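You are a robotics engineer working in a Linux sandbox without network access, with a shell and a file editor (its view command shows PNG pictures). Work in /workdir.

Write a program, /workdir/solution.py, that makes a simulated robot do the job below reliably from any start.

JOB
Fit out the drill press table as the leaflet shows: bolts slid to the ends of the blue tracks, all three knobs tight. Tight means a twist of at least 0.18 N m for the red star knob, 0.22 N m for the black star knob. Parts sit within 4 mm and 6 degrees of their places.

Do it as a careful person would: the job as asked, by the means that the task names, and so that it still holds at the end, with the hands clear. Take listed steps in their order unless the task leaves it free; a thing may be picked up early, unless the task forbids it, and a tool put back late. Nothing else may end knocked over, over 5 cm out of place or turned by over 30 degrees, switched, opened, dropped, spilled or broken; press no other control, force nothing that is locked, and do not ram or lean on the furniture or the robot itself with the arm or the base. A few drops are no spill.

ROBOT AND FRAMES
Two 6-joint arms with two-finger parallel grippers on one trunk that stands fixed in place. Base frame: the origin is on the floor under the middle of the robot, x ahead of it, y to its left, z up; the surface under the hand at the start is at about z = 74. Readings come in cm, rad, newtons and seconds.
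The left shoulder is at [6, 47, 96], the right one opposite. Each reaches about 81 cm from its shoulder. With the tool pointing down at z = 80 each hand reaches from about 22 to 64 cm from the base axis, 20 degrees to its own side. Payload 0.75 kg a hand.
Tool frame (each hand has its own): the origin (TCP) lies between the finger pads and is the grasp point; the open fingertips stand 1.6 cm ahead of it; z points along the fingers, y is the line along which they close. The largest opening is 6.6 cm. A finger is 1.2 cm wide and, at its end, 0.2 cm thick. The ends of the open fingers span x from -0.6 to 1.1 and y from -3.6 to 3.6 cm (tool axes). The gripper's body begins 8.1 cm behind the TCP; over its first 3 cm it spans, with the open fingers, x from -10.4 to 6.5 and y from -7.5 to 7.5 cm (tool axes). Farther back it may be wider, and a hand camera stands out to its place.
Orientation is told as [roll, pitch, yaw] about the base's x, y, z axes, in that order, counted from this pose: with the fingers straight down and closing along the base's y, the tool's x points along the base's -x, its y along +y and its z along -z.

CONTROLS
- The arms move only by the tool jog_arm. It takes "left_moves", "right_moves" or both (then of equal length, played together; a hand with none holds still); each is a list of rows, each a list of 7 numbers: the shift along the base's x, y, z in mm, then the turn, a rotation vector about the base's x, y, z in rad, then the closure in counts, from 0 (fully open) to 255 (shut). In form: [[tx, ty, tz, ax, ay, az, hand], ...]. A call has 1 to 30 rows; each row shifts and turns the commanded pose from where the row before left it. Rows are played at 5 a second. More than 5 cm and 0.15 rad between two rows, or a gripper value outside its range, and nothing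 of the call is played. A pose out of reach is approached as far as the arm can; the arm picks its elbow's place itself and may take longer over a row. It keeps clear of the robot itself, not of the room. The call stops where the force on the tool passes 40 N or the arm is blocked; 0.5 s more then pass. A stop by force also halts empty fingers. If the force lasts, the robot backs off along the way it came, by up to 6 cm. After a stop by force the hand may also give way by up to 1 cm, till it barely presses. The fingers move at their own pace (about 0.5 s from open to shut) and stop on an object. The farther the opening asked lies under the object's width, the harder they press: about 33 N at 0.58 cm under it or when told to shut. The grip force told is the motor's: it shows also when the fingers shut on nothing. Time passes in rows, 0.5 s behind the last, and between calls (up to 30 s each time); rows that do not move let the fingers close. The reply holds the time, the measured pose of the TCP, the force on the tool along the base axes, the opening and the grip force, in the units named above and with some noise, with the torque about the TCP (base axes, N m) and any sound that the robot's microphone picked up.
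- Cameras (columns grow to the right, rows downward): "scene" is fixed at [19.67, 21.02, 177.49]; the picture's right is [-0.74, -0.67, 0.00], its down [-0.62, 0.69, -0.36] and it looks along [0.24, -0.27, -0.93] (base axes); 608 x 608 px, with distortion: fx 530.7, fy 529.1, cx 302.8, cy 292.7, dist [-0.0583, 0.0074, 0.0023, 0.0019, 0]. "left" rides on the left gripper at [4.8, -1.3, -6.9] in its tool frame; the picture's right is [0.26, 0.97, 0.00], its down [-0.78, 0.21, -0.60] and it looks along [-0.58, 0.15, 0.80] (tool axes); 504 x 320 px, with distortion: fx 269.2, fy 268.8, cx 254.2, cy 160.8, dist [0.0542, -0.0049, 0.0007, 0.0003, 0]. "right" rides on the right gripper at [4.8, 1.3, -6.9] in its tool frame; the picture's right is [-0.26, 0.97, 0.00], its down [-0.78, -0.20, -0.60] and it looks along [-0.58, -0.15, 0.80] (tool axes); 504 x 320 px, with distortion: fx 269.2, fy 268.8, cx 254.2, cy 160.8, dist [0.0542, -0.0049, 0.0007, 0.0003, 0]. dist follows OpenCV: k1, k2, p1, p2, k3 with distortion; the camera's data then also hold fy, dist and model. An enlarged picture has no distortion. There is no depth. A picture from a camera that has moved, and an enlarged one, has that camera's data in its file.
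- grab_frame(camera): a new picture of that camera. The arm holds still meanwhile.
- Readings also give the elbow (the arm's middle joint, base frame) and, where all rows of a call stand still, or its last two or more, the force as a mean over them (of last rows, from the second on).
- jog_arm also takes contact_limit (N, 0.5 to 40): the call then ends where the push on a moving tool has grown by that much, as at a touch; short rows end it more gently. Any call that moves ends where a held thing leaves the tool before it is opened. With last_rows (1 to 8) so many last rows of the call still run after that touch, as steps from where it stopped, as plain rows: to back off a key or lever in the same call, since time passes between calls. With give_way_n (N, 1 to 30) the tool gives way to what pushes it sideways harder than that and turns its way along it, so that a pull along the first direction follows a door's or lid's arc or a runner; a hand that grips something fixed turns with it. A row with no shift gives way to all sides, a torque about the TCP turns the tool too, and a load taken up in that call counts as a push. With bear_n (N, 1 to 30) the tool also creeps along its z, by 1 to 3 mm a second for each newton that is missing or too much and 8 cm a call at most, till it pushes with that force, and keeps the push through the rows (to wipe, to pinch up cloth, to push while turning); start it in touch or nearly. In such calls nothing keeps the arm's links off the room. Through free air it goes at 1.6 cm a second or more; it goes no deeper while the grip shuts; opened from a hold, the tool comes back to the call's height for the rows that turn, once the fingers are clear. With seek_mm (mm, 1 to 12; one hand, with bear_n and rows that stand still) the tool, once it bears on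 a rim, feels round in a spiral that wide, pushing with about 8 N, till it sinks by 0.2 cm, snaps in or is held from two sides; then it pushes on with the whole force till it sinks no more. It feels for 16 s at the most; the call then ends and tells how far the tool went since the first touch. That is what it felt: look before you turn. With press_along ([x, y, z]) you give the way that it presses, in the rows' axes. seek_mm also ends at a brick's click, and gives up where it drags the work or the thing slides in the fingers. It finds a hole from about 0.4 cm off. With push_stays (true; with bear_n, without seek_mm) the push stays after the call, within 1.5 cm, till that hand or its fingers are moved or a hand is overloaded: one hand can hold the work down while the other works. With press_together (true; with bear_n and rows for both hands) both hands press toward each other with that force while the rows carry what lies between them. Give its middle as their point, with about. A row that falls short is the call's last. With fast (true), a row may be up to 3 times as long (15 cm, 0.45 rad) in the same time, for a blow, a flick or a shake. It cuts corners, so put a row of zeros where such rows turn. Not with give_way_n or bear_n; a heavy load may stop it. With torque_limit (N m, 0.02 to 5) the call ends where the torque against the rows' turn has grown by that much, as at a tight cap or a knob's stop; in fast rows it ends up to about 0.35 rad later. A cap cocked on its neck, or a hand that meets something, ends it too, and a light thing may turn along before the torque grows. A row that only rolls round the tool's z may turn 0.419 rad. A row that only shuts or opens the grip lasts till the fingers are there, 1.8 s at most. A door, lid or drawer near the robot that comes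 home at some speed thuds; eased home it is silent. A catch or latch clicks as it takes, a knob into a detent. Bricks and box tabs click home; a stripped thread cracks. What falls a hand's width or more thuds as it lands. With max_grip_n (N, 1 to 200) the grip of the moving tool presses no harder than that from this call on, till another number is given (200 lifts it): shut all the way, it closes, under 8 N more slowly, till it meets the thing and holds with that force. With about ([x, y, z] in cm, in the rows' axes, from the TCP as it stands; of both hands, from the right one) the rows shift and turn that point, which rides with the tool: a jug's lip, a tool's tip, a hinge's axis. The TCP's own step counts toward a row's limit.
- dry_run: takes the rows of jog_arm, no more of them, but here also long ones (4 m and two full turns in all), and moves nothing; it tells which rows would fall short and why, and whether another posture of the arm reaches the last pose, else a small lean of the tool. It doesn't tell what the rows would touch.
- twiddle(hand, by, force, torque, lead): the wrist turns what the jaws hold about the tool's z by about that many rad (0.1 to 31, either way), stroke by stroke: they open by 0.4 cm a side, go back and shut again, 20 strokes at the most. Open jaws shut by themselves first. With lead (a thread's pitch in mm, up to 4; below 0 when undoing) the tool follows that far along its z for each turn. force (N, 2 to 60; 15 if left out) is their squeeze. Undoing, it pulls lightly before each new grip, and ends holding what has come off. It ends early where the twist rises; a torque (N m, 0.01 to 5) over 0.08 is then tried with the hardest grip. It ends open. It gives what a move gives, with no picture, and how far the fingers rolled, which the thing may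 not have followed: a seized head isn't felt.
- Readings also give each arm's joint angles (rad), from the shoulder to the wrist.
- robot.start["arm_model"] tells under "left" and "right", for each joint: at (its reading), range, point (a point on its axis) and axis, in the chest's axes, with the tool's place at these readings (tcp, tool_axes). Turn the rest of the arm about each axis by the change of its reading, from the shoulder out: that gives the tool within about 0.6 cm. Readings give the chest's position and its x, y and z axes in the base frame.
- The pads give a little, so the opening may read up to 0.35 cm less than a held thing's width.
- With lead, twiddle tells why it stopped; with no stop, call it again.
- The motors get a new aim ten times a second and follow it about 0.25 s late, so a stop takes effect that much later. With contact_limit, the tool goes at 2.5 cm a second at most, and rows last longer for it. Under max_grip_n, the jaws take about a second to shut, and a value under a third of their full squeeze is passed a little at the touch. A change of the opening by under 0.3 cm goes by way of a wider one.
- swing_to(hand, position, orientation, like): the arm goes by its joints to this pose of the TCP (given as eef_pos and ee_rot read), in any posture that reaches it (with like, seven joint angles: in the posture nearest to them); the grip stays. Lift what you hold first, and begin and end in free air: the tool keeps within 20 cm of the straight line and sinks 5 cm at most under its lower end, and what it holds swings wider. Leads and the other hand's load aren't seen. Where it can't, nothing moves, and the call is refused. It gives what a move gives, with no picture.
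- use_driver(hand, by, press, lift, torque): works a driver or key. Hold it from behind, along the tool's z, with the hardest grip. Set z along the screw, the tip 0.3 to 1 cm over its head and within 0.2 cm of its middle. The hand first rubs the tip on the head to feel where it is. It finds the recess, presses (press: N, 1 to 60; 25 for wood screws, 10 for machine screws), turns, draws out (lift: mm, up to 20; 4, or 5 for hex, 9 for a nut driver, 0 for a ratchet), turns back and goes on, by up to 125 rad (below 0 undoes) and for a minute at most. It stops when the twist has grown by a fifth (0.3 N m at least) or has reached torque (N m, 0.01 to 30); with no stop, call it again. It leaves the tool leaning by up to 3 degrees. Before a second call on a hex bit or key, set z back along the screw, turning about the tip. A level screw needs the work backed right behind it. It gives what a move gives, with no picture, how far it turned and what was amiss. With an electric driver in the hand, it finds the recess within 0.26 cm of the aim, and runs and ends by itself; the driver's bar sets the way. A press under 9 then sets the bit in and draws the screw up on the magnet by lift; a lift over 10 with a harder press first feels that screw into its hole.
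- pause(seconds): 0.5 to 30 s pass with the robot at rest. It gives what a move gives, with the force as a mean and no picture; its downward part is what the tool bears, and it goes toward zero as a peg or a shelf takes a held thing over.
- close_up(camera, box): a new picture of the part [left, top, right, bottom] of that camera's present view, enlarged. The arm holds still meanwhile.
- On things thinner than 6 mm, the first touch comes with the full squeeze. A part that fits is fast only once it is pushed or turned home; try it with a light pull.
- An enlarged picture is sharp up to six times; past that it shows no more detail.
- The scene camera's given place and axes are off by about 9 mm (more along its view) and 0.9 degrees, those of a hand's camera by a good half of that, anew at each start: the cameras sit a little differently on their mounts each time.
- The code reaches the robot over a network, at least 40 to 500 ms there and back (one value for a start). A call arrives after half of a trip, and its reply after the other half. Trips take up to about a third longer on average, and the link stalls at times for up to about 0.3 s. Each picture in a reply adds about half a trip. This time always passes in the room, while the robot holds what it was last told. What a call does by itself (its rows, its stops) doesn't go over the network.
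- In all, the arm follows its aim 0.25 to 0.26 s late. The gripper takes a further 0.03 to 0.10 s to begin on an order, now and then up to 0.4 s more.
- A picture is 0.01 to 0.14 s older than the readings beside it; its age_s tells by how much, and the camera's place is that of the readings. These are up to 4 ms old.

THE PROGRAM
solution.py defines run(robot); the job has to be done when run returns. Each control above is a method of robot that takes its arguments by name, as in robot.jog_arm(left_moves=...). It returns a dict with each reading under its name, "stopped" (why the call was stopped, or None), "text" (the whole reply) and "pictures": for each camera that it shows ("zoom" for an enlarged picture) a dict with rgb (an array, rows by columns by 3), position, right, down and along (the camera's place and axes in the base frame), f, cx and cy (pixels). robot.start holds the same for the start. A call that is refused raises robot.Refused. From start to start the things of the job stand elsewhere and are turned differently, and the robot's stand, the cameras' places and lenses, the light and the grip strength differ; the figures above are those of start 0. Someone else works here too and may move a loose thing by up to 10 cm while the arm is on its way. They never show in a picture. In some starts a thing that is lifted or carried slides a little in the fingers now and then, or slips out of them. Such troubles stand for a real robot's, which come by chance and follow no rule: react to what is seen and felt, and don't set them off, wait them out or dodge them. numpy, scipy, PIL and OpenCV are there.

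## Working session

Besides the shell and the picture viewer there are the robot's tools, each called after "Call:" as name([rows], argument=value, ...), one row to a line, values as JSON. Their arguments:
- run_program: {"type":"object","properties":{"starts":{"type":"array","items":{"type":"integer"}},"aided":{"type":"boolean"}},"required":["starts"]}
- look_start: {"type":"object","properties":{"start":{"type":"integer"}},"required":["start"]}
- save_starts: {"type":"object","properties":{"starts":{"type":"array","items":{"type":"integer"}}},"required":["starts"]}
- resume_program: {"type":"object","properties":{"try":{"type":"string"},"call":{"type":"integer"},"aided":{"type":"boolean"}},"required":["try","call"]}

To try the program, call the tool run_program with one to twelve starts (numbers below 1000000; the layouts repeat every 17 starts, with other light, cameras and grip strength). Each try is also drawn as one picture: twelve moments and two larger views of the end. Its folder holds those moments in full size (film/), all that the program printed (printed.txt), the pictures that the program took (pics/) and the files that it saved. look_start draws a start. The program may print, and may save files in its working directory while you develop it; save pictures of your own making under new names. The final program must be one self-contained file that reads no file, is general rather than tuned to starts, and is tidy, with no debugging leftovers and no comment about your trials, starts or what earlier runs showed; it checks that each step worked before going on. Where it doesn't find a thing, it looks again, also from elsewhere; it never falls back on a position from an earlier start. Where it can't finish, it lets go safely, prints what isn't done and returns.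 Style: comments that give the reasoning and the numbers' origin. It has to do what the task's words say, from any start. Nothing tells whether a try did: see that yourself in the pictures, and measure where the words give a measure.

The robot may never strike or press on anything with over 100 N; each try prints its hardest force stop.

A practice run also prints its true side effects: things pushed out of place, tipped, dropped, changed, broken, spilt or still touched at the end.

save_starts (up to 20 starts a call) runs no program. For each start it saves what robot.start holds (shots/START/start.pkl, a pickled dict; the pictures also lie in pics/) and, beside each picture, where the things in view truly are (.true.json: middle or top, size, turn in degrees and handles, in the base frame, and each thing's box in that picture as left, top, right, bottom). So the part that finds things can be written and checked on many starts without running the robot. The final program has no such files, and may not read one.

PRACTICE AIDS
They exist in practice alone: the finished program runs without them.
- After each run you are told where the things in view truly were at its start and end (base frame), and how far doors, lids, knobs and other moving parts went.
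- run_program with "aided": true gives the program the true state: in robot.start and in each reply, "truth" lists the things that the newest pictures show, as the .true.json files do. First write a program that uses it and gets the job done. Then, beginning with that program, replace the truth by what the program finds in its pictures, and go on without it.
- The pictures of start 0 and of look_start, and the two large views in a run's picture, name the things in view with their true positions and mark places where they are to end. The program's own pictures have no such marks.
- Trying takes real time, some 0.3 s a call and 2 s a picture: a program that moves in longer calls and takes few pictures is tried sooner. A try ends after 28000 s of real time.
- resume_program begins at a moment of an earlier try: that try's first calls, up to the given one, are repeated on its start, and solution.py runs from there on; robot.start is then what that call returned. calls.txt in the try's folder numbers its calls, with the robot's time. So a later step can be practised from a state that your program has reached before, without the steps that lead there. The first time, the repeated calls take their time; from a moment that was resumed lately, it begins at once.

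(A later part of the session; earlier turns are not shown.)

```bash
cd /workdir && cat src/f_arm.py
```

```text
# ---------------------------------------------------------------- arms

JOINTS = [0, 1, 3, 4, 5, 6]  # the readings' third joint is a fixed one
TICK = 2 * np.pi / 4096  # the step in which the joint readings change
OPENING = 6.6
# How far a joint's command must lead before the joint follows, and how far
# gravity offsets that band, as measured in moves back and forth. The shoulder's
# figures grow with its load; these hold with the hand 50 cm out.
FRICTION = np.array([2.3, 19, 7.5, 3, 4, 3.5]) * 1e-3
SAG = np.array([0, -25, -6.5, 0, 0, 0]) * 1e-3
# The wrist stays this far inside its full reach. Closer to it, the elbow's
# friction alone can read as the 40 N that stop the arm.
STRETCH = 2.0
PLATFORM = 19.5  # things keep ahead of this x: the robot's platform shows to end at 18


def off_platform(T):
    """The room between the hand and the robot's own platform, as dry_run outlines it."""
    body = T[..., :3, 3] - 8 * T[..., :3, 2]
    return body[..., 0] + 0.5 * body[..., 2] - 3 * abs(T[..., 0, 1]) - 64.9


class Chain:
    """The arm's nominal kinematics, from the model that the robot gives."""

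    def __init__(self, model, chest):
        self.points = apply(chest, np.array(model["point"])[JOINTS])
        self.tool = chest @ pose(squared(model["tool_axes"]), model["tcp"])
        self.shoulder, elbow, wrist = self.points[[1, 2, 4]]
        # The arms mirror each other. Counting some joints backwards makes them alike.
        axes = unit(np.array(model["axis"])[JOINTS] @ chest[:3, :3].T)
        self.signs = np.sign([axes[0, 2], 1, 1, axes[3] @ (wrist - elbow),
                              1, axes[5] @ self.tool[:3, 2]])
        self.axes, self.at = self.signs[:, None] * axes, self.signs * np.array(model["at"])[JOINTS]
        self.upper, self.fore = norm(elbow - self.shoulder), norm(wrist - elbow)
        self.hand = norm(self.tool[:3, 3] - wrist)
        self.zero = self.at[:3] - self.reach_out(wrist)

    def forward(self, q):
        """The tool's pose, and its Jacobian in the base's axes."""
        T, axes, points = np.eye(4), np.zeros((6, 3)), np.zeros((6, 3))
        for i, (axis, point) in enumerate(zip(self.axes, self.points)):
            axes[i], points[i] = T[:3, :3] @ axis, apply(T, point)
            R = turn(axis * (q[i] - self.at[i]))
            T = T @ pose(R, point - R @ point)
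        T = T @ self.tool
        return T, np.c_[np.cross(axes, T[:3, 3] - points), axes].T

    def reach_out(self, wrist):
        """Waist, shoulder and elbow for a wrist point, by the law of cosines."""
        d = wrist - self.shoulder
        out, far = norm(d[:2]), norm(d)
        upper = np.arctan2(d[2], out) + np.arccos(np.clip(
            (self.upper ** 2 + far ** 2 - self.fore ** 2) / (2 * self.upper * far), -1, 1))
        fore = np.arctan2(d[2] - self.upper * np.sin(upper), out - self.upper * np.cos(upper))
        return np.array([np.arctan2(d[1], d[0]), -upper, upper - fore])

    def spare(self, T):
        """How much farther out the wrist could go, for each of the tool poses T."""
        wrist = T[..., :3, 3] - self.hand * T[..., :3, 2]
        return self.upper + self.fore - norm(wrist - self.shoulder)

    def strain(self, T, margin=0.0):
        """A cost for each tool pose: for lean, stretch and twist; endless where out of reach."""
        along, spare = T[..., :3, 2], self.spare(T)
        out = T[..., :3, 3] - self.hand * along - self.shoulder
        far, out = norm(out), unit(out)
        side = unit(np.cross(UP, out))
        drop = np.arccos(np.clip((self.fore ** 2 + far ** 2 - self.upper ** 2)
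                                 / (2 * self.fore * far), -1, 1))[..., None]
        fore = out * np.cos(drop) - np.cross(out, side) * np.sin(drop)
        bend = np.arccos(np.clip((fore * along).sum(-1), -1, 1))
        roll = np.arctan2((along * side).sum(-1), (along * np.cross(side, fore)).sum(-1))
        # The cosine of the last joint's angle: 1 with the camera on the shoulder's side.
        facing = (T[..., :3, 1] * unit(np.cross(fore, along))).sum(-1)
        cost = (6 * (1 + along[..., 2]) + 0.12 * np.maximum(0, 4.3 + margin - spare)
                + 0.1 * (1 - facing) ** 2 + 0.1 * roll ** 2 + np.maximum(0, 0.7 - bend))
        # The wrist is singular with the tool along the forearm; the rest are the joints' ends.
        return np.where((spare > STRETCH + margin) & (off_platform(T) > margin) & (far > 20)
                        & (bend > 0.35) & (bend < 2.0) & (abs(roll) < 1.8)
                        & (facing > 0.03 * margin - 0.977), cost, np.inf)

    def inverse(self, T):
        along = T[:3, 2]
        q = np.r_[self.zero + self.reach_out(T[:3, 3] - self.hand * along), 0, 0, 0]
        fore, pitch = self.forward(q)[1][3:, 3:5].T
        q[3] = np.arctan2(along @ pitch, along @ np.cross(pitch, fore))
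        q[4] = np.arccos(along @ fore)
        now, J = self.forward(q)
        q[5] = turn_of(T[:3, :3] @ now[:3, :3].T) @ J[3:, 5]
        for _ in range(2):  # Newton steps take out the rounding in the model
            now, J = self.forward(q)
            miss = np.r_[T[:3, 3] - now[:3, 3], turn_of(T[:3, :3] @ now[:3, :3].T)]
            q += np.clip(np.linalg.lstsq(J, miss, rcond=None)[0], -0.05, 0.05)
        return q


class Arm(Frame):
    """One arm. As a frame it is the tool's true pose: the readings, corrected."""

    # What the offsets leave unexplained; it changes over some 10 cm of travel.
    UNEXPLAINED = np.array([0.05, 0.05, 0.04, 0.0015, 0.0015, 0.0015])

    def __init__(self, robot, belief, side):
        super().__init__(belief, spread=self.UNEXPLAINED)
        self.robot, self.side, start = robot, side, robot.start
        self.chain = Chain(start["arm_model"][side],
                           pose(squared(start["chest axes"]), start["chest position"]))
        # The task's "some millimetres and 2 to 6 degrees" lie mostly in the wrist.
        self.offsets = belief.add([0.02, 0.012, 0.015, 0.05, 0.05, 0.05])
        self.footing = belief.add([0.2, 0.2, 0.2, 0.004, 0.004, 0.0])
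        self.q = self.chain.signs * np.array(start[side + "_joint angles"])[JOINTS]
        self.held, self.closure, self.parked = None, 0, None
        self.jaws = Thing(belief, "fingers", jaws_shape(OPENING))
        self.jaws.put(np.eye(4), np.zeros(6), self)
        self.note(start)
        self.command = self.goal = self.q  # the last move's, in joint angles
        self.way = np.zeros(6)  # in which each joint last went: -1, 0 or 1
        self.trim, self.trials = np.zeros(6), 0  # learnt for the commands, from so many glides
        self.view = Picture(start["pictures"][side], None)
        self.mount = inv(self.chain.forward(self.q)[0]) @ self.view.read
        self.camera = Frame(belief, self.mount, [0.38, 0.3, 0.6, 0.005, 0.005, 0.005], self)

    # ---- where it is

    def slots(self):
        return np.r_[self.own, self.offsets, self.footing]

    def stand(self, x):
        return shift(*self.chain.shoulder) @ step(x[self.footing]) @ shift(*-self.chain.shoulder)

    def pose(self, x=None, q=None):
        x, q = self.belief.x if x is None else x, self.q if q is None else q
        return self.stand(x) @ self.chain.forward(q + x[self.offsets])[0] @ self.local(x)

    def joints_for(self, T):
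        """The readings at which the tool truly is at T."""
        x = self.belief.x
        return self.chain.inverse(inv(self.stand(x)) @ T @ inv(self.local())) - x[self.offsets]

    def bearing(self, place):
        return np.arctan2(*(place - self.chain.shoulder)[1::-1])

    def folded(self, heading):
        """The tool's pose with the upper arm upright, at a heading counted towards its own side."""
        heading *= np.sign(self.chain.shoulder[1])
        return pointing(apply(level(*self.chain.shoulder[:2], BENCH + 26, heading), (26, 0, 0)),
                        heading, 0)

    def drawn_in(self, T, spare=STRETCH):
        """T, brought into reach: leant about the fingertips by up to 7 degrees, then shifted."""
        inward, tips = unit((self.chain.shoulder - T[:3, 3]) * (1, 1, 0)), apply(T, TIP * UP)
        for _ in range(24):
            if self.chain.spare(T) > spare:
                return T
            T = pose(turn(0.005 * np.cross(UP, inward)), tips) @ shift(*-tips) @ T
        tried = spread_over(T, np.outer(np.arange(0, 30, 0.2), inward))
        return tried[(self.chain.spare(tried) > spare).argmax()]

    def moved_to(self, read):
        q = self.chain.inverse(read)
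        change, self.q = abs(q - self.q), q
        kept = np.exp(-(change @ [6, 6, 3, 2, 2, 2]))
        T, J = self.chain.forward(q)
        J = np.r_[T[:3, :3].T @ J[:3], T[:3, :3].T @ J[3:]]
        rounding = J * np.where(change > TICK / 2, TICK / 3, TICK / 8)
        self.belief.fade(self.own, kept, (1 - kept ** 2) * np.diag(self.UNEXPLAINED ** 2)
                         + rounding @ rounding.T)

    def note(self, reply):
        self.reply, self.gap = reply, reply[self.side + "_finger_gap"]
        self.moved_to(pose(Rotation.from_euler("xyz", reply[self.side + "_ee_rot"]).as_matrix()
                           @ DOWN, reply[self.side + "_eef_pos"]))
        self.jaws.shape = jaws_shape(round(self.gap, 2))

    def picture(self, point=None, size=None):
        """A new picture; with a point, an enlargement of size cm around it."""
        if point is None:
            data = self.robot.grab_frame(camera=self.side)["pictures"][self.side]
        else:
            data = enlarge(self.robot, self.side, self.view,
                           apply(inv(self.camera.pose()), point), size)
        picture = Picture(data, self.camera)
        self.moved_to(picture.read @ inv(self.mount))
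        picture.cover([self.jaws])
        return picture

    # ---- how it moves

    def send(self, control, command, **details):
        """Call a control that ends at this joint command. False if the robot cut it short."""
        self.note(control(**details))
        stopped, self.command = self.reply["stopped"], command
        if stopped:  # the robot then takes a pose near the one it reads as its command
            self.command, self.goal, self.way = self.q, self.q, np.zeros(6)
        if self.held and self.gap < 0.3 * self.held.width:
            part, self.held = self.held, None
            part.drop()
            raise Lost(part)
        return not stopped

    def play(self, commands, **options):
        """Send joint commands, one to a row."""
        poses = [self.chain.forward(q)[0] for q in [self.command, *commands]]
        rows = [[*(10 * (b[:3, 3] - a[:3, 3])).tolist(),
                 *turn_of(b[:3, :3] @ a[:3, :3].T).tolist(), self.closure]
                for a, b in zip(poses, poses[1:])]
        return all(self.send(self.robot.jog_arm, commands[:i + 30][-1], **options,
                             **{self.side + "_moves": rows[i:i + 30]})
                   for i in range(0, len(rows), 30))

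    def anchor(self, q):
        """Set the command anew, for readings q close by. Rows are relative, so it drifts."""
        self.way, self.trim, self.trials = np.zeros(6), np.zeros(6), 0
        command = q + self.lead(q)
        T = self.chain.forward(command)[0]
        with contextlib.suppress(self.robot.Refused):  # the old command will do
            self.send(self.robot.swing_to, command, hand=self.side, position=T[:3, 3].tolist(),
                      orientation=Rotation.from_matrix(T[:3, :3] @ DOWN).as_euler("xyz").tolist(),
                      like=np.insert(self.chain.signs * command, 2, 0).tolist())

    def between(self, a, b, stride):
        """Joint commands from a to b, within jog_arm's limits of 5 cm and 0.15 rad."""
        poses = [self.chain.forward(q)[0] for q in np.linspace(a, b, 9)]
        size = np.array([step_of(inv(s) @ t) for s, t in zip(poses, poses[1:])])
        # Nearly stretched, the elbow has to hurry, and its drag would read as a blow.
        stride = min(stride, max(1.2, 1.5 * self.chain.spare(np.array(poses)).min() - 2))
        count = 8 * max(norm(size[:, :3]).max() / stride, norm(size[:, 3:]).max() / 0.135)
        return list(np.linspace(a, b, int(count) + 2)[1:])

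    def lead(self, q):
        """How far the commands must lead the readings q, for the way that each joint goes."""
        load = np.ones(6)
        load[1] = norm((self.chain.forward(q)[0][:3, 3] - self.chain.shoulder)[:2]) / 50
        return self.trim + load * (SAG + self.way * FRICTION)

    def follow(self, goals, stride=4.0, onward=False, **options):
        """Go through these readings: from where the arm is, or onward from its last goal."""
        commands, here, self.goal = [self.command], self.goal if onward else self.q, goals[-1]
        for goal in goals:
            moving, before = abs(goal - here) > TICK, self.way
            self.way = np.where(moving, np.sign(goal - here), before)
            if (self.way != before)[:3].any() and abs(goal - here).max() < 0.2:
                commands += self.between(commands[-1], here + self.lead(here), 4.5)  # the slack
            commands += self.between(commands[-1], goal + self.lead(goal), stride)
            here = np.where(moving, goal, here)
        return self.play(commands[1:] + commands[-1:], **options)  # and a row to come to rest

    def relax(self):
        """Stop pushing, so that the hand does not spring away when it lets go."""
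        self.way = 0.4 * self.way  # well inside the friction, also where that is less than usual
        self.follow([self.q])

    def miss(self, T, point):
        """How far a point of the tool has still to go, and the tool to turn, to get to T."""
        now = self.pose()
        return np.r_[apply(T, point) - apply(now, point), turn_of(T[:3, :3] @ now[:3, :3].T)]

    def glide(self, T, point, beyond=0.0, back=UP):
        """Bring a point of the tool down to its place at T, and so many cm of height beyond it.

        It comes from the direction back. A joint that hardly moves stops anywhere
        within its friction, some millimetres off. So the hand rocks over the point
        on its last 1.6 cm: with all joints sliding, the point strays by only 0.7 mm.
        """
        place = apply(T, point)
        out = unit((place - self.chain.shoulder) * (1, 1, 0))
        rock = 0.017 * out + 0.006 * np.cross(UP, out)  # per cm: two slips of waist and elbow
        poses = [self.drawn_in(pose(turn(rock * h), place + h * back) @ shift(*-place) @ T)
                 for h in np.linspace(1.6, -beyond, int(5.5 + beyond / 0.4))]
        return self.follow(self.line(poses[0]) + [self.joints_for(X) for X in poses], 1.5)

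    def settle(self, T, point, tolerance=0.07, tries=2, back=UP):
        """Glide to T through free air, and trim the commands by the mean of what they miss."""
        for _ in range(tries):
            if not self.glide(T, point, back=back):
                break
            self.trials = min(self.trials + 1, 3)
            self.trim = np.clip(self.trim + (self.goal - self.q) / (self.trials + 0.15),
                                -0.035, 0.035)
            if (abs(self.miss(T, point)[:3]) < tolerance).all():
                break

    def line(self, T, start=None, pitch=2.0):
        """Readings along the straight way to T, every pitch cm."""
        start = self.pose() if start is None else start
        move, swing = T[:3, 3] - start[:3, 3], turn_of(T[:3, :3] @ start[:3, :3].T)
        count = int(max(norm(move) / pitch, norm(swing) / 0.1)) + 1
        return [self.joints_for(self.drawn_in(
                    pose(turn(swing * s) @ start[:3, :3], start[:3, 3] + move * s)))
                for s in np.arange(1, count + 1) / count]

    def proceed(self, T, pitch=0.8):
        """Go on to T from the last goal, not from where the arm lags, so no joint turns back."""
        return self.follow(self.line(T, self.pose(q=self.goal), pitch), pitch, onward=True)

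    def roll(self, by, pace=0.4):
        """Turn the last joint alone, by pace rad to a row, and stand still for two rows."""
        share = np.r_[np.linspace(0, 1, int(abs(by) / pace) + 2)[1:], 1, 1]
        return self.play(list(self.command + np.outer(share, by * np.eye(6)[5])))

    def twist(self):
        """The torque against a clockwise turn of the fingers, as the motors tell it."""
        return -np.dot(self.reply[self.side + "_torque"], self.chain.forward(self.q)[0][:3, 2])

    def sees(self, T, point):
        """Whether a point would show well inside the picture with the tool at T."""
        return self.view.shows(self.view.project(apply(inv(T @ self.camera.local()), point)), 50)

    def grip(self, gap):
        """Open or shut to this gap; the fingers stop on what is between them."""
        self.closure = float(np.clip(255 * (1 - gap / OPENING), 0, 255))
        self.play([self.command] * 4)


def pointing(place, heading, tilt):
    """A tool pose that leans by tilt about its closing axis, pointing out along heading."""
    return pose(turn(UP * heading) @ turn([0, -tilt, 0]) @ DOWN, place)


def enlarge(robot, name, view, point, size):
    """A close-up, size cm high, of a point in the camera's axes; sharp up to six times."""
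    half = view.size / 2 * np.clip(size * view.f[1] / point[2] / view.size[1], 1 / 6, 1)
    middle = np.clip(view.project(point), half, view.size - half)
    box = np.rint(np.r_[middle - half, middle + half]).astype(int).tolist()
    return robot.close_up(camera=name, box=box)["pictures"]["zoom"]
```

```bash
cd /workdir && cat src/h_cell.py src/j_plan.py
```

```text
# ---------------------------------------------------------------- the work place

FOLDS = 0.9, -1.1  # the headings of a folded arm: out to its own side, or in along the platform


class Cell:
    """The robot and the things on its bench: looking, finding and moving about."""

    def __init__(self, robot):
        self.robot, self.belief = robot, Belief()
        self.arms = [Arm(robot, self.belief, side) for side in ("left", "right")]
        self.view = Picture(robot.start["pictures"]["scene"], None)
        self.camera = Frame(self.belief, self.view.read, [0.9, 0.9, 2.0, 0.016, 0.016, 0.016])
        self.things, self.table = [], None
        self.outline = np.zeros((0, 3))  # of the bench, in the scene camera's axes

    def add(self, kind, *details, **more):
        self.things.append(kind(self.belief, *details, **more))
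        return self.things[-1]

    # ---- looking

    def picture(self, point=None, size=None):
        """From the scene camera, like Arm.picture."""
        if point is None:
            return Picture(self.robot.grab_frame(camera="scene")["pictures"]["scene"], self.camera)
        return Picture(enlarge(self.robot, "scene", self.view,
                               apply(inv(self.camera.pose()), point), size), self.camera)

    def scenery(self):
        return self.things + [arm.jaws for arm in self.arms]

    def fit(self, picture, thing, least, slips=(np.zeros(6),), frame=None, moved=0.68):
        """Take in how a thing shows, if at least this share of its edges is found.

        It may have slipped, by the spreads given in rising order. A wrong pose can
        find more than half of the edges. So a slip is only tried while the fit is
        poor, and must reach the share moved and clearly beat the smaller slips.
        Returns whether it was found, or None if the picture does not cover its place.
        """
        belief, best, after = self.belief, 0, None
        before = belief.x, belief.P
        for number, slip in enumerate(slips):
            belief.P = before[1].copy()
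            thing.loosen(slip, frame)
            share, *state = align(picture, thing, self.scenery())
            if share is None and not number:
                belief.P = before[1]
                return None
            if (share or 0) >= (max(moved, best + 0.12) if number else least):
                best, after, thing.doubted = share, state, False
            if best > 0.78 - 0.06 * number:
                break
        belief.x, belief.P = after or before
        return bool(after)

    def calibrate(self, arm):
        """Find the camera's mount from where the fingers show, open and nearly shut."""
        found = []
        for gap, point in ((OPENING, None), (2.5, apply(arm.pose(), TIP / 2 * UP))):
            arm.grip(gap)
            picture = arm.picture(point, 4.5)
            picture.cover([])
            found.append(self.fit(picture, arm.jaws, 0.7))
        arm.grip(OPENING)
        return all(found)

    def confirm(self, eye, picture, thing, T, support):
        """Score by edges and colours that the thing lies at T, either way round.

        Returns the score, which is 2 at best, and the state of the belief if it does.
        """
        belief, shape, pictures = self.belief, thing.shape, [picture]
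        middle = apply(T, shape.high[2] / 2 * UP)
        if shape.radius * picture.f[0] < 30 * norm(middle - picture.camera.pose()[:3, 3]):
            pictures = [eye.picture(middle, 2 * shape.radius + 6)]
        elif any(solid.telling for solid in shape.solids):
            pictures.append(eye.picture(middle, 12))
        before, results = self.state(thing), [(0, None)]
        for flip in (0, np.pi) if shape.period > 4 else (0,):
            X = T @ level(0, 0, 0, flip)
            thing.put(inv(support.pose()) @ X if support else X, thing.resting(4) + thing.slant,
                      support)
            sight(pictures[0], thing, X)
            least = 1
            for shot in pictures:
                share, belief.x, belief.P = align(shot, thing, self.scenery())
                least = min(least, share or 0)
            alike = Patch(pictures[0], shape, inv(picture.camera.pose()) @ thing.pose(),
                          staged(self.things, picture.camera)).likeness(np.zeros((1, 6)))[0]
            if least > 0.42 and alike > 0.3:
                results.append((least + alike, self.state(thing)))
            self.restore(thing, before)
        return max(results, key=lambda result: result[0])

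    def state(self, thing):
        return self.belief.x.copy(), self.belief.P.copy(), thing.base, thing.parent, thing.known

    def restore(self, thing, state):
        self.belief.x, self.belief.P = state[0].copy(), state[1].copy()
        thing.base, thing.parent, thing.known = state[2:]

    def places(self, survey, thing, support):
        """Likely places of a thing in a picture: on the bench, or on top of a support."""
        def mistaken(other, foot):
            """The leaflet's drawings look like the parts, and one knob like the other."""
            depth = render(staged([other], camera), apply(inv(camera.pose()), foot + height))[0][0]
            inside = other.shape.hull.distance(apply(inv(other.pose()), foot + height / 2)) < 0
            return depth < 1 + 0.1 * (other.shape is LEAFLET) or inside and other.shape.radius < 5

        camera, height = survey.picture.camera, thing.shape.high[2] * UP
        floor = support.pose()[2, 3] - BENCH + DECKS[support.shape] if support else 0.0
        others = [t for t in self.things if t.known and thing not in t.supports()]
        for T in survey.candidates(thing.shape, floor):
            foot = T[None, :3, 3]
            borne = not support or support.shape.hull.distance(apply(inv(support.pose()), foot)) < 1
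            if borne and not any(mistaken(other, foot) for other in others):
                yield T

    def search(self, eye, survey, thing, supports):
        """Look for a thing all over a picture, and keep the guise and place that score best."""
        best, kept, sure = thing.convincing, None, None
        for support, guise in itertools.product(supports, thing.guises):
            for T in itertools.islice(self.places(survey, guise, support), 2 if support else 4):
                # After a sure find, only other guises and heights at that place are worth a look.
                if sure is None or norm(T[:2, 3] - sure) < 4:
                    score, state = self.confirm(eye, survey.picture, guise, T, support)
                    if score > best:
                        best, kept = score, (guise, state)
                        if score > 1.45:
                            sure = T[:2, 3]
                            break
        if kept:
            self.restore(*kept)
            kept[0].doubted = False
        return bool(kept)

    def find(self, things, again=False, needed=True):
        """Search from the scene camera, then with each hand over its half of the bench."""
        def scan(eye):
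            picture = eye.picture()
            self.gauge(picture)
            with contextlib.suppress(Failed):
                survey, supports = Survey(picture), [None]
                if again:  # a part may have fallen on a larger one
                    supports += [t for t in self.things if t.known and t.shape in DECKS
                                 and t.shape.radius > things[0].shape.radius]
                elif eye is self:
                    self.outline = survey.bench(self.outline)
                unseen[:] = [t for t in unseen if not self.search(eye, survey, t, supports)]
            return not unseen

        unseen = list(things)
        for thing in things:
            for guise in thing.guises:
                guise.known = False
        # How a small part has fallen shows best in a hand's slanting view.
        if (len(things[0].guises) > 1 and things[0].shape.radius < 5
                and scan(self.hover(self.nearest(things[0]), things[0]))):
            return
        for headings in zip(*(sorted(FOLDS, key=lambda fold: self.hidden(arm, fold))
                              for arm in self.arms)):
            for arm, heading in zip(self.arms, headings):
                self.park(arm, heading)
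            if scan(self):
                return
        first = self.nearest(unseen[0])
        for arm, (out, swing) in itertools.product(
                sorted(self.arms, key=lambda arm: arm is not first) if needed else (),
                ((30, 0.9), (46, 0.8), (46, 0.3), (30, 0.2), (42, -0.2))):
            heading = -swing * np.sign(arm.chain.shoulder[1])
            place = apply(level(*arm.chain.shoulder[:2], BENCH + 24, heading), (out, 0, 0))
            self.travel(arm, pointing(place, heading, -0.15))
            if scan(arm):
                return
        unseen[0].known = again  # its last place is still the best guess
        if needed:
            unseen[0].convincing = max(0.9, unseen[0].convincing - 0.15)
            raise Failed(f"the {unseen[0].name} is not to be seen")

    def hidden(self, arm, heading):
        """The share of the bench that a folded arm, 16 cm thick, hides from the scene camera."""
        T, eye = arm.folded(heading), self.camera.pose()[:3, 3]
        elbow = arm.chain.shoulder + arm.chain.upper * UP
        links = np.linspace(apply(T, -arm.chain.hand * UP), [elbow, T[:3, 3]], 5).reshape(-1, 3)
        rays = unit(grid(range(28, 72, 3), range(-50, 51, 4)).reshape(-1, 3) + BENCH * UP - eye)
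        return (norm(np.cross(rays[:, None], links - eye)).min(1) < 8).mean()

    def gauge(self, picture):
        """Fit the things on the bench that show. That tells where the camera truly is."""
        for thing in self.things:
            if thing.known and not thing.parent and not isinstance(thing, Leaflet):
                self.fit(picture, thing, 0.68)

    def spot(self, picture, thing, close=False, needed=True):
        """Fit a thing and all that it lies on, and notice if one of them has been moved.

        A close-up may hold too little of a thing to outvote a shadow or a reflection.
        """
        for loose in (*thing.supports()[::-1], thing):
            vital = not loose.parent or needed and loose is thing
            least = loose.least - 0.12 * close if vital else 0.55
            if self.fit(picture, loose, least, loose.moves()) is False and vital:
                raise Lost(loose)

    def hover(self, arm, thing, aside=0.0):
        """Hold a hand's camera over a thing, so that it shows between the open fingers."""
        place = thing.pose()[:3, 3]
        T = pointing(place, arm.bearing(place) + aside, 0) @ shift(8, 0, -20)
        self.travel(arm, arm.drawn_in(T, 2 * STRETCH))
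        return arm

    def nearest(self, thing):
        return min(self.arms, key=lambda arm: norm(thing.pose()[:3, 3] - arm.chain.shoulder))

    def recognise(self, thing):
        """Whether a thing lies about where it is thought to, as seen from one of two sides."""
        arm = self.nearest(thing)
        for aside in () if arm.held else (0.7, -0.7):
            self.hover(arm, thing, aside)
            if thing.parent:
                self.spot(arm.picture(), thing.parent, needed=False)
            picture = arm.picture(apply(thing.pose(), thing.shape.high[2] / 2 * UP),
                                  2 * thing.shape.radius + 6)
            if self.fit(picture, thing, 0.55, (thing.resting(0.15), thing.moves()[1])):
                return True
        return False

    # ---- moving about

    def obstacles(self, *skipped):
        return np.concatenate([apply(t.pose(), t.shape.top) for t in self.things
                               if t.known and t not in skipped] + [np.zeros((0, 3))])

    @staticmethod
    def clearance(T, gap, points, load=None):
        """The room around the hand at T. The fingers, placed by sight, need 7 mm less."""
        points = apply(inv(T), points[norm(points - T[:3, 3]) < 30])
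        room = [solid.distance(points) for solid in HAND]
        room += [solid.distance(points) + 0.7 for solid in jaws_shape(round(gap, 2)).solids]
        if load:
            room.append(load.shape.hull.distance(apply(inv(load.local()), points)))
        room += [apply(T, solid.corners)[:, 2].min() - BENCH for solid in HAND]
        return min(*room, off_platform(T) + 1.1)

    def park(self, arm, heading=FOLDS[0]):
        """Fold an arm out of the way."""
        if arm.parked != heading:
            self.travel(arm, arm.folded(heading), alone=False)
            arm.parked = heading

    def travel(self, arm, T, alone=True):
        """Go up, over and down to T, no higher than is needed to stay clear."""
        for other in self.arms:
            if alone and other is not arm:
                self.park(other)
        arm.parked, points, load = None, self.obstacles(arm.held), arm.held
        hull = apply(load.local(), load.shape.hull.corners) if load else np.array([TIP * UP])
        for attempt in range(3):
            start = arm.pose()
            hang = max(-(hull @ X[2, :3]).min() for X in (start, T))
            # Loose parts stand up to 6 cm high, also where they are not known to be.
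            for height, inward in itertools.product((7.5, 11, 15, 21), (0, 0.3, 0.6)):
                up, over = (arm.drawn_in(shift(z=max(0, BENCH + height + hang - X[2, 3])) @ X)
                            for X in (start, T))
                a, b = arm.joints_for(up), arm.joints_for(over)
                share = np.linspace(0, 1, int(abs(b - a).max() / 0.06) + 2)[:, None]
                across = a + (b - a) * share + np.sin(np.pi * share) * inward * np.array(
                    [0, -1, 1.3, 0, -0.3, 0])
                poses = [arm.pose(q=q) for q in across]
                if all(self.clearance(X, arm.gap, points, load) > min(
                        2.5, 0.9 + 0.3 * min(norm(X[:3, 3] - Y[:3, 3]) for Y in (up, over)))
                       and apply(X, hull)[:, 2].min() > BENCH + 6.5 for X in poses):
                    break
            else:
                raise Failed("there is no clear way for the hand")
            if norm(up[:3, 3] - start[:3, 3]) > 0.5:
                arm.follow(arm.line(up))
            arm.anchor(a)
            if arm.follow(list(across[2::2]) + [b] + arm.line(T, over)):
                return
        raise Failed("the arm is blocked on its way")



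# ---------------------------------------------------------------- planning

YAWS = np.arange(12) * np.pi / 6  # at which a part may be set down
FOOTPRINT = rectangle(-14, 14, -9.5, 9.5)
# Before each track's mouth, a bolt and the fingers on it need a lane.
LANES = [rectangle(x - 2.5, x + 2.5, TRACK_MOUTH - 4.5, TRACK_MOUTH) for x in (-TRACK_X, TRACK_X)]


def outside(points, box):
    """The level distance of points from a rectangle that lies along their axes."""
    return norm(np.maximum(0, np.maximum(box[0] - points[..., :2], points[..., :2] - box[2])))


class Planner(Handler):
    """Decides where the table goes, and where parts are set down on their way."""

    STRIDE = 1.5  # cm between the table's possible places

    def bench_room(self, points):
        """How far points lie inside the bench's edge."""
        return inset(points, apply(self.camera.pose(), self.outline))

    def seating(self, part, tables, margin=0.7):
        """The strain at a part's seat, for each pose of the table: by arm, pose, turn and grip."""
        seat = part.entrance or part.seat
        local = seat.on_table() @ shift(z=seat.entry)
        cost = self.holding(part, (tables @ local)[:, None] @ part.turns, seat.upright, margin)
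        if part.entrance:  # a bolt comes from 1.5 cm before it, and goes 3.5 cm in with this grip
            before, inside, home = (
                self.holding(part, (tables @ X)[:, None] @ part.turns, False, margin)
                for X in (local @ shift(y=-1.5), local @ shift(y=3.5), part.seat.on_table()))
            cost = np.maximum(before, inside) + 0.5 * home.min((0, 2, 3), keepdims=True)
            cost += 0.25 * part.grips[:, 0, 1] ** 2  # pads across the track let it swing back
        return np.where(part.canted, np.inf, cost)

    @staticmethod
    def rests(part, table):
        """Poses on the top of a table at which a part can change hands or grips.

        They lie on the wood between tracks and pocket, and on the insert once that is in.
        """
        bolts = grid((-TRACK_X, TRACK_X), (FENCE_Y,))[:, 0] + (TABLE_TOP + 0.1) * UP
        middle = part.shape.top[norm(part.shape.top[:, :2]) < 5]  # the fence's ends may overhang
        rests = [level(x, y, TABLE_TOP, yaw) for x in (-12.2, -6.6, 0, 6.6, 12.2)
                 for y in (-6.6, POCKET_Y) if x or y < POCKET_Y or part.shape not in (BOLT, INSERT)
                 for yaw in YAWS]
        return table @ [T for T in rests if outside(apply(T, middle), FOOTPRINT).max() < 1
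                        and part.shape.hull.distance(apply(inv(T), bolts)) > 2
                        and apply(table @ T, part.shape.hull.corners)[:, 0].min() > PLATFORM]

    def onward(self, part, table, margin):
        """The strain of seating a held part, at once or by way of a rest: by arm and grip."""
        seating = self.seating(part, table[None], margin).min(2)
        resting = self.holding(part, self.rests(part, table), margin=margin + 0.7)
        anew = (resting + seating).min((0, 2)) + part.detour
        return np.minimum(seating[:, 0], (resting + anew[:, None]).min(1))

    def prospect(self, part):
        """The strain of picking a part up, when what crowds it now may be gone."""
        picking = np.minimum(self.picking(part), self.holding(part, part.pose()) + 2)
        return picking if np.isfinite(picking).any() else np.full(picking.shape, 9.0)

    def spots(self, part, way, *gone):
        """Poses at which a part can be set down, with room for the fingers and the table's way."""
        ground = np.concatenate([grid(*(np.linspace(*box[[0, 2], i], 15) for i in (0, 1)))
                                 for box in (FOOTPRINT, *LANES)]).reshape(-1, 3)
        table, points = self.table.pose(), self.obstacles(part, *gone)
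        stops = np.r_[way, self.STRIDE * np.rint(way / self.STRIDE)]  # also as route sees them
        swept = cKDTree((apply(table, ground) + stops[:, None]).reshape(-1, 3)[:, :2])
        taken, room = cKDTree(points[:, :2]), 3.5 - 0.1 * part.shape.radius
        places = grid(np.arange(20, 60, 2.0), np.arange(-54, 55, 2.0)).reshape(-1, 3) + BENCH * UP
        foot, found = part.shape.top[::len(part.shape.top) // 40] * (1, 1, 0), []
        for yaw in YAWS:
            feet = places[:, None] + apply(level(0, 0, 0, yaw), foot)
            free = ((taken.query(feet[..., :2])[0].min(1) > room)
                    & (swept.query(feet[..., :2])[0].min(1) > (3.7 if way.any() else room))
                    & (self.bench_room(feet).min(1) > 2))
            found += list(spread_over(level(0, 0, 0, yaw), places[free]))
        if not way.any():  # on a table that is to move, it would be in the pulling hand's way
            others = self.obstacles(part, self.table, self.insert, *gone)
            found += [T for T in self.rests(part, table)
                      if part.shape.hull.distance(apply(inv(T), others)) > 0.8]
        return np.array(found).reshape(-1, 4, 4)

    def detours(self, part, way, *gone):
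        """Spots for a part, and the strain of going by each of them to its seat."""
        table, spots = self.table.pose(), self.spots(part, way, *gone)
        holding = self.holding(part, spots, margin=1.4)
        onward = self.onward(part, shift(*way[-1]) @ table, 0.7)
        onward = np.minimum((holding + onward[:, None]).min((0, 2)), 50)
        far = norm(spots[:, :2, 3] - part.pose()[:2, 3])
        return spots, holding + (onward + 0.005 * far)[:, None]

    def route(self):
        """The best way to slide the table, as level shifts, and the parts that lie in that way."""
        T, stride = self.table.pose(), self.STRIDE
        cells = grid(np.arange(-19, 8), np.arange(-26, 27))
        shifts, here = stride * cells, (19, 26)
        moved = norm(shifts) > 0

        def distance(thing, boxes):
            points = apply(inv(T), apply(thing.pose(), thing.shape.top))
            points = points[thing.shape.top[:, 2] < 6]
            return np.array([np.min([outside(points - s @ T[:3, :3], box) for box in boxes])
                             for s in shifts.reshape(-1, 3)]).reshape(moved.shape)

        # What a place costs. One that is still to be reached needs 1 cm more of room.
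        corners = apply(T, np.c_[FOOTPRINT, np.zeros(4)])
        over = np.maximum(0, -self.bench_room(corners + shifts[:, :, None]).min(-1))
        cost = np.where(over < 4.5 - moved, 0.4 * over, np.inf) + 0.7 * moved
        cost[corners[:, 0].min() + shifts[..., 0] < PLATFORM - 1 + moved] = np.inf
        things = [t for t in self.things if t.known and t.parent is None and t is not self.table]
        prices = np.array([t.detour if isinstance(t, Part) else 1e3 for t in things])
        room = np.array([distance(t, [FOOTPRINT]) for t in things])
        wanted = np.minimum(np.where(prices < 1e3, 3.0, 2.0), room[:, here[0], here[1]] - 0.3)
        touched = room < wanted[:, None, None]
        blocking = np.array([distance(t, LANES) <= 0.7 * moved for t in things])
        cost[(touched | blocking)[prices == 1e3].any(0)] = np.inf
        margins = np.where(moved, 1.6, 0.8)

        # The parts' strain is first bounded from below, as if each could change grips in the air.
        prospects, bound = [(part, self.prospect(part)) for part in self.undone], cost.copy()
        for (part, picking), margin in itertools.product(prospects[::-1], (1.6, 0.8)):
            fresh = np.isfinite(bound) & (margins == margin)
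            seating = self.seating(part, spread_over(T, shifts[fresh]), margin).min(2)
            bound[fresh] += np.minimum((seating + picking[:, None]).min((0, 2)),
                                       seating.min((0, 2)) + picking.min() + part.detour)

        pulling = self.holding(self.table, spread_over(T, shifts.reshape(-1, 3)))
        gripped = np.isfinite(pulling.min((0, 2))).reshape(moved.shape)

        def ways(cell):
            """Ways to a place, straight or with one corner: their cost, and what they hit."""
            end = shifts[cell]
            for via in (end / 2, *(axis * (end @ axis) for axis in (*np.eye(3)[:2], *T.T[:2, :3]))):
                length = norm(via) + norm(end - via)
                way = np.r_[np.linspace(0 * via, via, int(norm(via)) + 2),
                            np.linspace(via, end, int(norm(end - via)) + 2)[1:]]
                at = tuple(np.clip(np.rint(way[:, :2] / stride).astype(int) + here, 0,
                                   np.array(moved.shape) - 1).T)
                hit = touched[:, at[0], at[1]].any(1) | blocking[:, cell[0], cell[1]]
                if not length or gripped[cell] and over[at].max() < 4.5:
                    yield (prices @ hit + 0.03 * length + 0.5 * (~gripped[at]).sum(), way,
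                           [t for t, h in zip(things, hit) if h])

        options = [(cell, *way) for cell in map(tuple, np.argwhere(np.isfinite(bound)))
                   for way in sorted(ways(cell), key=lambda way: way[0])[:1]]
        best, result = 1e3, None
        for cell, price, *plan in sorted(options, key=lambda o: bound[o[0]] + o[1]):
            if bound[cell] + price < best:
                table = shift(*shifts[cell]) @ T
                total = cost[cell] + price + sum((picking + self.onward(
                    part, table, margins[cell])).min() for part, picking in prospects)
                if total < best:
                    best, result = total, plan
        if result is None:
            raise Failed("there is no place for the table where the hands reach all its seats")
        return result
```

```bash
cd /workdir && cat src/c_parts.py | head -70; cat tmp/mockrun.py; cat tmp/t18.py; cat tmp/ed.py; cat tmp/mockall.sh
```

```text
# ---------------------------------------------------------------- parts
# Sizes are measured in enlarged pictures and in the leaflet's view from above.
# Each part's origin is the middle of its foot. The table's x runs along the
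# fence, and its y along the tracks, from their mouths to their ends.

SKIN = 0.002  # lets a cut or an inlay break the surface that it lies in
TABLE_TOP = 2.4
TRACK_X, TRACK_MOUTH, TRACK_END = 9.5, -9.5, 7.44
CHANNEL_FLOOR, CHANNEL_ROOF = TABLE_TOP - 0.82, TABLE_TOP - 0.28
POCKET_Y, POCKET_WIDTH, POCKET_FLOOR = -1.2, 5.74, 1.0
BOLT_LENGTH, HEAD_LENGTH, HEAD_HEIGHT = 5.4, 2.4, 0.35
FENCE_Y = TRACK_END - HEAD_LENGTH / 2  # where the bolts stand when they are home
FENCE_TOP, STUD_X, STUD_TOP = 3.6, 2.5, 5.6
BLOCK_ROOF, BLOCK_TOP = 2.62, 3.8
WASHER_TOP, KNOB_TOP = 0.25, 2.2
BOARD_TOP, BOLT_SEAT, RIB_TOP = 1.4, 0.5, 2.2


def table_shape():
    top, at = TABLE_TOP, (0, POCKET_Y)
    solids = [block(28, 19, 0, top, "birch")]
    for length, width in ((POCKET_WIDTH, POCKET_WIDTH), (9.36, 2.36)):
        # The rim's 1 mm chamfer is as bright as the top; the edge shows below it.
        solids += [block(length, width, POCKET_FLOOR, top - 0.1, "pocket", at, cut=True),
                   block(length, width, top - 0.1 - SKIN, top + SKIN, "birch", at, cut=True,
                         sharp=False, top=at + rectangle(-0.5, 0.5, -0.5, 0.5)
                         * (length + 0.2, width + 0.2))]
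    for x in (-TRACK_X, TRACK_X):
        def strip(half, out, end=TRACK_END):
            return rectangle(x - half, x + half, TRACK_MOUTH - out, end)
        flare = strip(0.6, 2 * SKIN, TRACK_MOUTH + 0.45)
        flare[2:, 0] = x + 0.43, x - 0.43
        solids += [Prism(strip(0.955, SKIN), top - 0.95, top + SKIN, "blue"),
                   Prism(strip(0.87, 2 * SKIN), CHANNEL_FLOOR, CHANNEL_ROOF, "slot", cut=True),
                   Prism(strip(0.435, 2 * SKIN), CHANNEL_ROOF - SKIN, top + 2 * SKIN, "slot",
                         cut=True),
                   Prism(flare, CHANNEL_ROOF - SKIN, top + 2 * SKIN, "slot", cut=True)]
    return Shape(solids)


def octagon(radius):
    angles = np.arange(8) * np.pi / 4
    return radius * np.c_[np.cos(angles), np.sin(angles)]


def rod(radius, z0, z1, at=(0, 0), **kind):
    """A threaded rod with a chamfered, flat end."""
    return [Round(radius, z0, z1 - 0.18, "mirror", at, **kind),
            Prism(at + octagon(radius), z1 - 0.18, z1 - SKIN, "mirror",
                  top=at + octagon(radius - 0.1), sharp=False),
            Round(radius - 0.1, z1 - SKIN, z1, "steel", at, **kind)]


def bolt_shape():
    nose = [(0.65, 0.75), (0.25, HEAD_LENGTH / 2), (-0.25, HEAD_LENGTH / 2), (-0.65, 0.75)]
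    head = np.r_[nose, -np.array(nose)]
    return Shape([Prism(head, 0, HEAD_HEIGHT - SKIN, "mirror"),
                  Prism(head, HEAD_HEIGHT - SKIN, HEAD_HEIGHT, "steel"),
                  *rod(0.395, HEAD_HEIGHT, BOLT_LENGTH)], np.pi)


def fence_shape():
    solids = [block(28, 4, 0, FENCE_TOP, "cherry"),
              block(27.2, 2 * SKIN, 2.04, 3.26, "scale", (0, -2)),
              *rod(0.29, FENCE_TOP, STUD_TOP, (STUD_X, 0), telling=True)]
    sunk = FENCE_TOP - 0.18
    for at in ((-TRACK_X, 0), (TRACK_X, 0)):  # the holes are countersunk
        solids += [Prism(at + octagon(0.5), sunk - SKIN, FENCE_TOP + SKIN, "cherry",
                         top=at + octagon(0.75), cut=True, sharp=False),
                   Round(0.455, -SKIN, sunk, "bore", at, cut=True)]
"""Kinematic run of the whole job with perception stubbed by the truth."""
import sys,os; os.environ['MOCK']='1'; sys.path[:0]=['/workdir','/workdir/tmp']
import numpy as np, solution as S, mock
from lay import truth
def main(n,quiet=False):
    tr=truth(n); R=mock.Mock(n)
    def find(j,things,again=False,needed=True):
        for a in j.arms: j.park(a)
        if not len(j.outline):
            o=S.Survey(S.Picture(R.start['pictures']['scene'],j.camera)).bench(np.zeros((0,3))); o=S.apply(j.camera.pose(),o); j.outline=S.apply(S.inv(j.camera.pose()),np.c_[S.rectangle(min(27,np.sort(o[:,0])[1]),88,-60,70),np.full(4,74)])
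        k=0
        for t in things:
            if t.name=='leaflet': t.put(S.level(67,2,74,-np.pi/2),np.zeros(6)); continue
            key={'table':'press table','black knob':'black','red knob':'red star','fence':'cherry fence'}.get(t.name,t.name)
            g=[x for x in tr if key in x['name']]; x=g[k if key=='black' else 0]; k+=key=='black'
            t.put(S.level(*x['centre'][:2],74,np.radians(x['yaw'])),np.zeros(6))
    S.Cell.find=find; S.Cell.fit=lambda j,p,t,*a,**k:(setattr(t,'doubted',False),True)[1]; S.Picture.cover=lambda *a:None
    g=S.Arm.grip
    def grip(a,gap):
        import inspect
        f=inspect.currentframe().f_back
        g(a,f.f_locals['part'].width if gap==0 and 'part' in f.f_locals else gap)
    S.Arm.grip=grip
    def twist(a):
        k=a.held; k.n=getattr(k,'n',0)+1; return 0.5 if k.n>8 else 0.03
    S.Arm.twist=twist
    m=S.Seat.miss
    def miss(seat,part):
        r=m(seat,part)
        if seat is part.entrance: r[2]=max(r[2],-0.1)
        if sys._getframe(1).f_code.co_name=="caught" and sys._getframe(2).f_locals.get("_",1): r[2]=0.6
        return r
    S.Seat.miss=miss
    S.run(R)
if __name__=='__main__': main(int(sys.argv[1]))
import pickle,glob,re,numpy as np
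np.set_printoptions(suppress=True,precision=2,linewidth=160)
rows=[];names=[]
for run in sorted(glob.glob('runs/019_*')+glob.glob('runs/02[0-9]_*')):
    try: L=pickle.load(open(run+'/log.pkl','rb'))
    except Exception: continue
    W={int(m[1]):m for m in re.finditer(r'\[(\d+) t\d+\] watch miss \[([^\]]*)\].*<(.*)>',open(run+'/trace.txt').read())}
    for i,(n,k,d) in enumerate(L[:-12]):
        if 'torque_limit' in k and L[i+2][0]=='close_up' and i+2 in W:
            s='left' if 'left_moves' in k else 'right'; m=np.array(W[i+2][2].split(),float); g=lambda j,w:L[j][2][s+w][2]
            if sum(r[2] for r in L[i+3][1].get(s+'_moves',[[0,0,1]]))>0: continue
            if s+'_force' not in L[i+6][2] or s+'_force' not in L[i-4][2]: continue
            rows.append((g(i+1,'_eef_pos')-g(i,'_eef_pos'),m[2]-.75,g(i+1,'_force'),g(i+6,'_eef_pos')-g(i+5,'_eef_pos'),g(i+6,'_force'),g(i-4,'_force'))); names.append((run,i))
P=np.array(rows); print('rise, h, Fz | free rise of 1.6, Fz | Fz going down'); print(np.percentile(P,[0,3,10,50,90,97,100],axis=0).T)
print('caught - free',np.percentile(P[:,2]-P[:,4],[0,3,10,50,90,97,100])); print(np.corrcoef(P.T)[2:,2:])
for j in np.argsort(-P[:,0])[:4]: print(names[j],P[j])
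def sub(f,a,b):
    s=open('/workdir/src/'+f.replace('.py','')+'.py').read(); assert a in s,(f,a[:70]); open('/workdir/src/'+f.replace('.py','')+'.py','w').write(s.replace(a,b,1))
def between(f,a,b,new):
    s=open('/workdir/src/'+f.replace('.py','')+'.py').read(); i=s.index(a); j=s.index(b,i+1) if b else len(s); open('/workdir/src/'+f.replace('.py','')+'.py','w').write(s[:i]+new+s[j:])
cd /workdir/tmp/w; L=${@:-$(seq 0 16)}
echo $L | tr ' ' '\n' | OMP_NUM_THREADS=1 xargs -P2 -I{} sh -c 'timeout 250 python3 ../mockrun.py {} > m{}.txt 2>&1'
for n in $L; do echo "$n: aside: $(grep '] set_aside' m$n.txt | awk '{print $5}' | tr '\n' ' ') pulls $(grep -c ' pull ' m$n.txt) leans $(grep '] grasp' m$n.txt | sed 's/.*grasp \(.\)[a-z]* \(..\).*lean \([0-9]*\).*/\1\2\3/' | tr '\n' ' ') $(grep 'Giving\|Error' m$n.txt | tail -1) $(tail -1 m$n.txt | cut -d' ' -f1,2)"; done
```

```bash
cd /workdir && sed -n '/^class Thing/,/^def /p' src/e_belief.py | head -80; ls runs | tail -15; python3 tmp/t18.py 2>&1 | tail -70
```

```text
class Thing(Frame):
    """A part of the job. Until it has been found, its place is not known."""

    def __init__(self, belief, name, shape):
        super().__init__(belief)
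        self.name, self.shape, self.known = name, shape, False
        self.least = 0.37  # the share of its edges below which it counts as gone
        self.convincing = 1.2  # the score, of 2, that a search must reach; true finds get 1.3 up
        self.doubted = False  # it was let go of or missed, and has not been seen since
        self.guises = [self]  # and, once it has fallen, stand-ins for the ways it may lie
        self.slant = np.zeros(6)  # how far it may then lie from flat, as a spread

    def put(self, base, spread, parent=None):
        super().put(base, spread, parent)
        self.known = True

    def resting(self, slack):
        """The spread of a pose that may be off by slack cm, but lies flat on its support."""
        return slack * np.array([1, 1, 0.005, 0.0005, 0.0005, min(0.2, 1 / self.shape.radius)])

    def moves(self):
        """The spreads of its pose if it has stayed put, and if it has been nudged."""
        return self.resting(0.04), self.resting(0.8)

    def supports(self):
        """What it rides on, down to the thing on the bench or the arm."""
        below = self.parent.supports() if isinstance(self.parent, Thing) else []
        return [self.parent, *below] if self.parent else []


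class Leaflet(Thing):
    def resting(self, slack):
        """Its size and lean are only roughly known, so it must not gauge the camera."""
        return slack * np.array([1, 1, 0.5, 0.02, 0.02, 0.05])


def sight(picture, thing, T):
022_start68
022_start71
022_start73
023_start201
023_start203
023_start205
023_start206
023_start210
023_start306
023_start309
023_start311
023_start313
023_start315
023_start316
023_start318
rise, h, Fz | free rise of 1.6, Fz | Fz going down
[[  0.     0.01   0.08   0.17   0.33   0.48   0.59]
 [ -0.37  -0.32  -0.26  -0.16  -0.08  -0.01   0.35]
 [-18.6  -17.5  -17.   -14.85 -13.2  -12.89  -7.7 ]
 [  1.24   1.29   1.37   1.51   1.74   1.83   1.93]
 [-10.   -10.    -9.7   -8.9   -7.73  -6.69  -5.8 ]
 [  2.2    3.91   4.4    5.5    6.2    6.6    7.1 ]]
caught - free [-10.    -8.86  -8.14  -6.    -4.5   -4.09  -1.9 ]
[[ 1.    0.03  0.47 -0.09]
 [ 0.03  1.    0.35 -0.25]
 [ 0.47  0.35  1.   -0.14]
 [-0.09 -0.25 -0.14  1.  ]]
('runs/019_start83', 672) [  0.59   0.35 -14.8    1.51  -9.6    6.2 ]
('runs/019_start90', 469) [  0.48  -0.12 -13.4    1.61  -8.7    5.  ]
('runs/022_start219', 532) [  0.48  -0.11 -14.     1.57  -9.6    5.7 ]
('runs/019_start100', 560) [  0.46  -0.16 -13.2    1.41  -8.8    6.4 ]
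```

```bash
cd /workdir; grep -n 'TIP_ENDS\|^TIP\|^DECKS' src/*.py | head; cat src/g_search.py
```

```text
src/c_parts.py:103:DECKS = {TABLE: TABLE_TOP, FENCE: FENCE_TOP, BOARD: BOARD_TOP}  # where a thing may come to lie
src/c_parts.py:105:TIP = 1.6  # the fingertips' lead on the TCP, from the task
src/c_parts.py:106:TIP_ENDS = np.array([(-0.05, 0, TIP), (0.94, 0, TIP)])
src/c_parts.py:114:        return rectangle(TIP_ENDS[0, 0] - 0.348 * back, TIP_ENDS[1, 0] + 0.203 * back,
src/i_handle.py:33:        bite = (middle[2] - toe - ((TIP_ENDS[:, :1] - side) * np.sin(lean)).max(0)) / np.cos(lean)
src/i_handle.py:71:        return apply(inv(self.local()), TIP_ENDS)[:, 2].min()
src/k_job.py:137:        poses = np.array([pointing(place, arm.bearing(place), lean) @ shift(*-TIP_ENDS.mean(0))

# ---------------------------------------------------------------- search

class Survey:
    """One picture, laid flat on a grid over the bench, to find things anywhere in it."""

    PITCH = 0.5
    GRID = grid(np.arange(12, 92, PITCH), np.arange(-75, 80, PITCH))

    def __init__(self, picture):
        self.picture, self.layers = picture, {}
        self.back = inv(picture.camera.pose())
        # The mat is the commonest colour in the middle of the bench. Its brightness
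        # is followed from place to place, as the light falls off.
        colour, seen = self.layer(0)
        middle = seen & (abs(self.GRID[..., 0] - 45) < 20) & (abs(self.GRID[..., 1]) < 55)
        sample = colour[middle & (colour[..., 1] < 0.1)][::7]
        if len(sample) < 50:
            raise Failed("the picture does not show the bench")
        guesses = sample[::len(sample) // 50]
        near = (abs(sample - guesses[:, None]) < (0.2, 0.04, 0.04)).all(-1)
        self.mat = sample[near[near.sum(1).argmax()]].mean(0)
        self.bare = seen & (abs(colour - self.mat) < (0.6, 0.08, 0.08)).all(-1)
        self.light = (ndimage.gaussian_filter((colour[..., 0] - self.mat[0]) * self.bare, 12)
                      / (ndimage.gaussian_filter(self.bare * 1.0, 12) + 0.02))

    def layer(self, height):
        """The colours over the grid at this height, and where the picture shows them."""
        if height not in self.layers:
            pixels = self.picture.project(apply(self.back, self.GRID + (BENCH + height) * UP))
            self.layers[height] = colour_of(self.picture.sample(pixels)), self.picture.clear(pixels)
        return self.layers[height]

    def likeness(self, paint, height):
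        colour, seen = self.layer(height)
        off = colour - self.mat - PALETTE[paint, :3]
        off[..., 0] -= self.light
        hue = 0.06 + 0.25 * abs(PALETTE[paint, 1:3]).max()
        return np.where(seen, 1 / (1 + ((off / (1.3 * PALETTE[paint, 3], hue, hue)) ** 2).sum(-1)
                                   ** 2 / 4), 0.2).astype(np.float32)

    def candidates(self, shape, floor):
        """Likely poses of a shape: its colours from above, with other colours around."""
        points, paints, border = shape.from_above(min(0.5, shape.radius / 8), 1.2)
        away, nearest = cKDTree(points[:, :2]).query(border[:, :2])
        border[:, 2] = points[nearest, 2]
        # Only the leaflet's foot counts, as the rest may reach out of the picture.
        low = points[:, 2] < (4 if shape is LEAFLET else FAR)
        points, paints, border = points[low], paints[low], border[low[nearest] & (away > 0.6)]
        groups = [(p, points[paints == p], min(1, 8 * (paints == p).mean())) for p in set(paints)]
        groups += [(np.bincount(paints).argmax(), border, -1), (PAINT["bench"], border, 0.6)]
        draws, probes, maps = np.random.default_rng(0), [], {}
        pad = int((shape.radius + 3) / self.PITCH)
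        for paint, places, weight in groups:
            places = draws.permutation(places)[:int(60 * abs(weight)) + 1]
            for place in places:
                key = paint, round(floor + place[2])
                if key not in maps:
                    maps[key] = np.pad(self.likeness(*key), pad)
                probes.append((maps[key], place, np.float32(weight / len(places))))
        rows, columns = self.GRID.shape[:2]
        best, yaws = np.full((rows, columns), -FAR), np.zeros((rows, columns))
        for yaw in np.arange(0, shape.period, 0.7 / shape.radius / (1 + (shape.radius < 3))):
            score, R = np.zeros((rows, columns), np.float32), turn(UP * yaw)
            for likeness, place, weight in probes:
                i, j = pad + np.rint((R @ place)[:2] / self.PITCH).astype(int)
                score += weight * likeness[i:i + rows, j:j + columns]
            yaws[score > best], best = yaw, np.maximum(best, score)
        peaks = np.argwhere((best == ndimage.maximum_filter(best, 9)) & (best > 0.45))
        return [self.corrected(level(*self.GRID[i, j, :2], BENCH + floor, yaws[i, j]))
                for i, j in sorted(peaks, key=lambda peak: -best[tuple(peak)])[:12]]

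    def corrected(self, T):
        """A pose from the grid, for what has been learnt about the camera since that was laid."""
        camera = self.picture.camera.pose()
        eye, seen = camera[:3, 3], camera @ self.back @ T
        ray = seen[:3, 3] - eye
        return level(*eye + ray * (T[2, 3] - eye[2]) / ray[2], yaw_of(seen))

    def bench(self, outline):
        """An outline of the bench in the camera's axes, widened by the mat that shows."""
        labels = ndimage.label(ndimage.binary_opening(self.bare, iterations=2))[0]
        largest = labels == np.bincount(labels.ravel(), minlength=2)[1:].argmax() + 1
        # The floor before the bench may have the mat's colour, but is never its largest patch.
        mat = (labels > 0) & (self.GRID[..., 0] >= self.GRID[largest, 0].min(initial=FAR))
        places = np.r_[self.GRID[mat] + BENCH * UP, apply(inv(self.back), outline)]
        return apply(self.back, places[ConvexHull(places[:, :2]).vertices])
```

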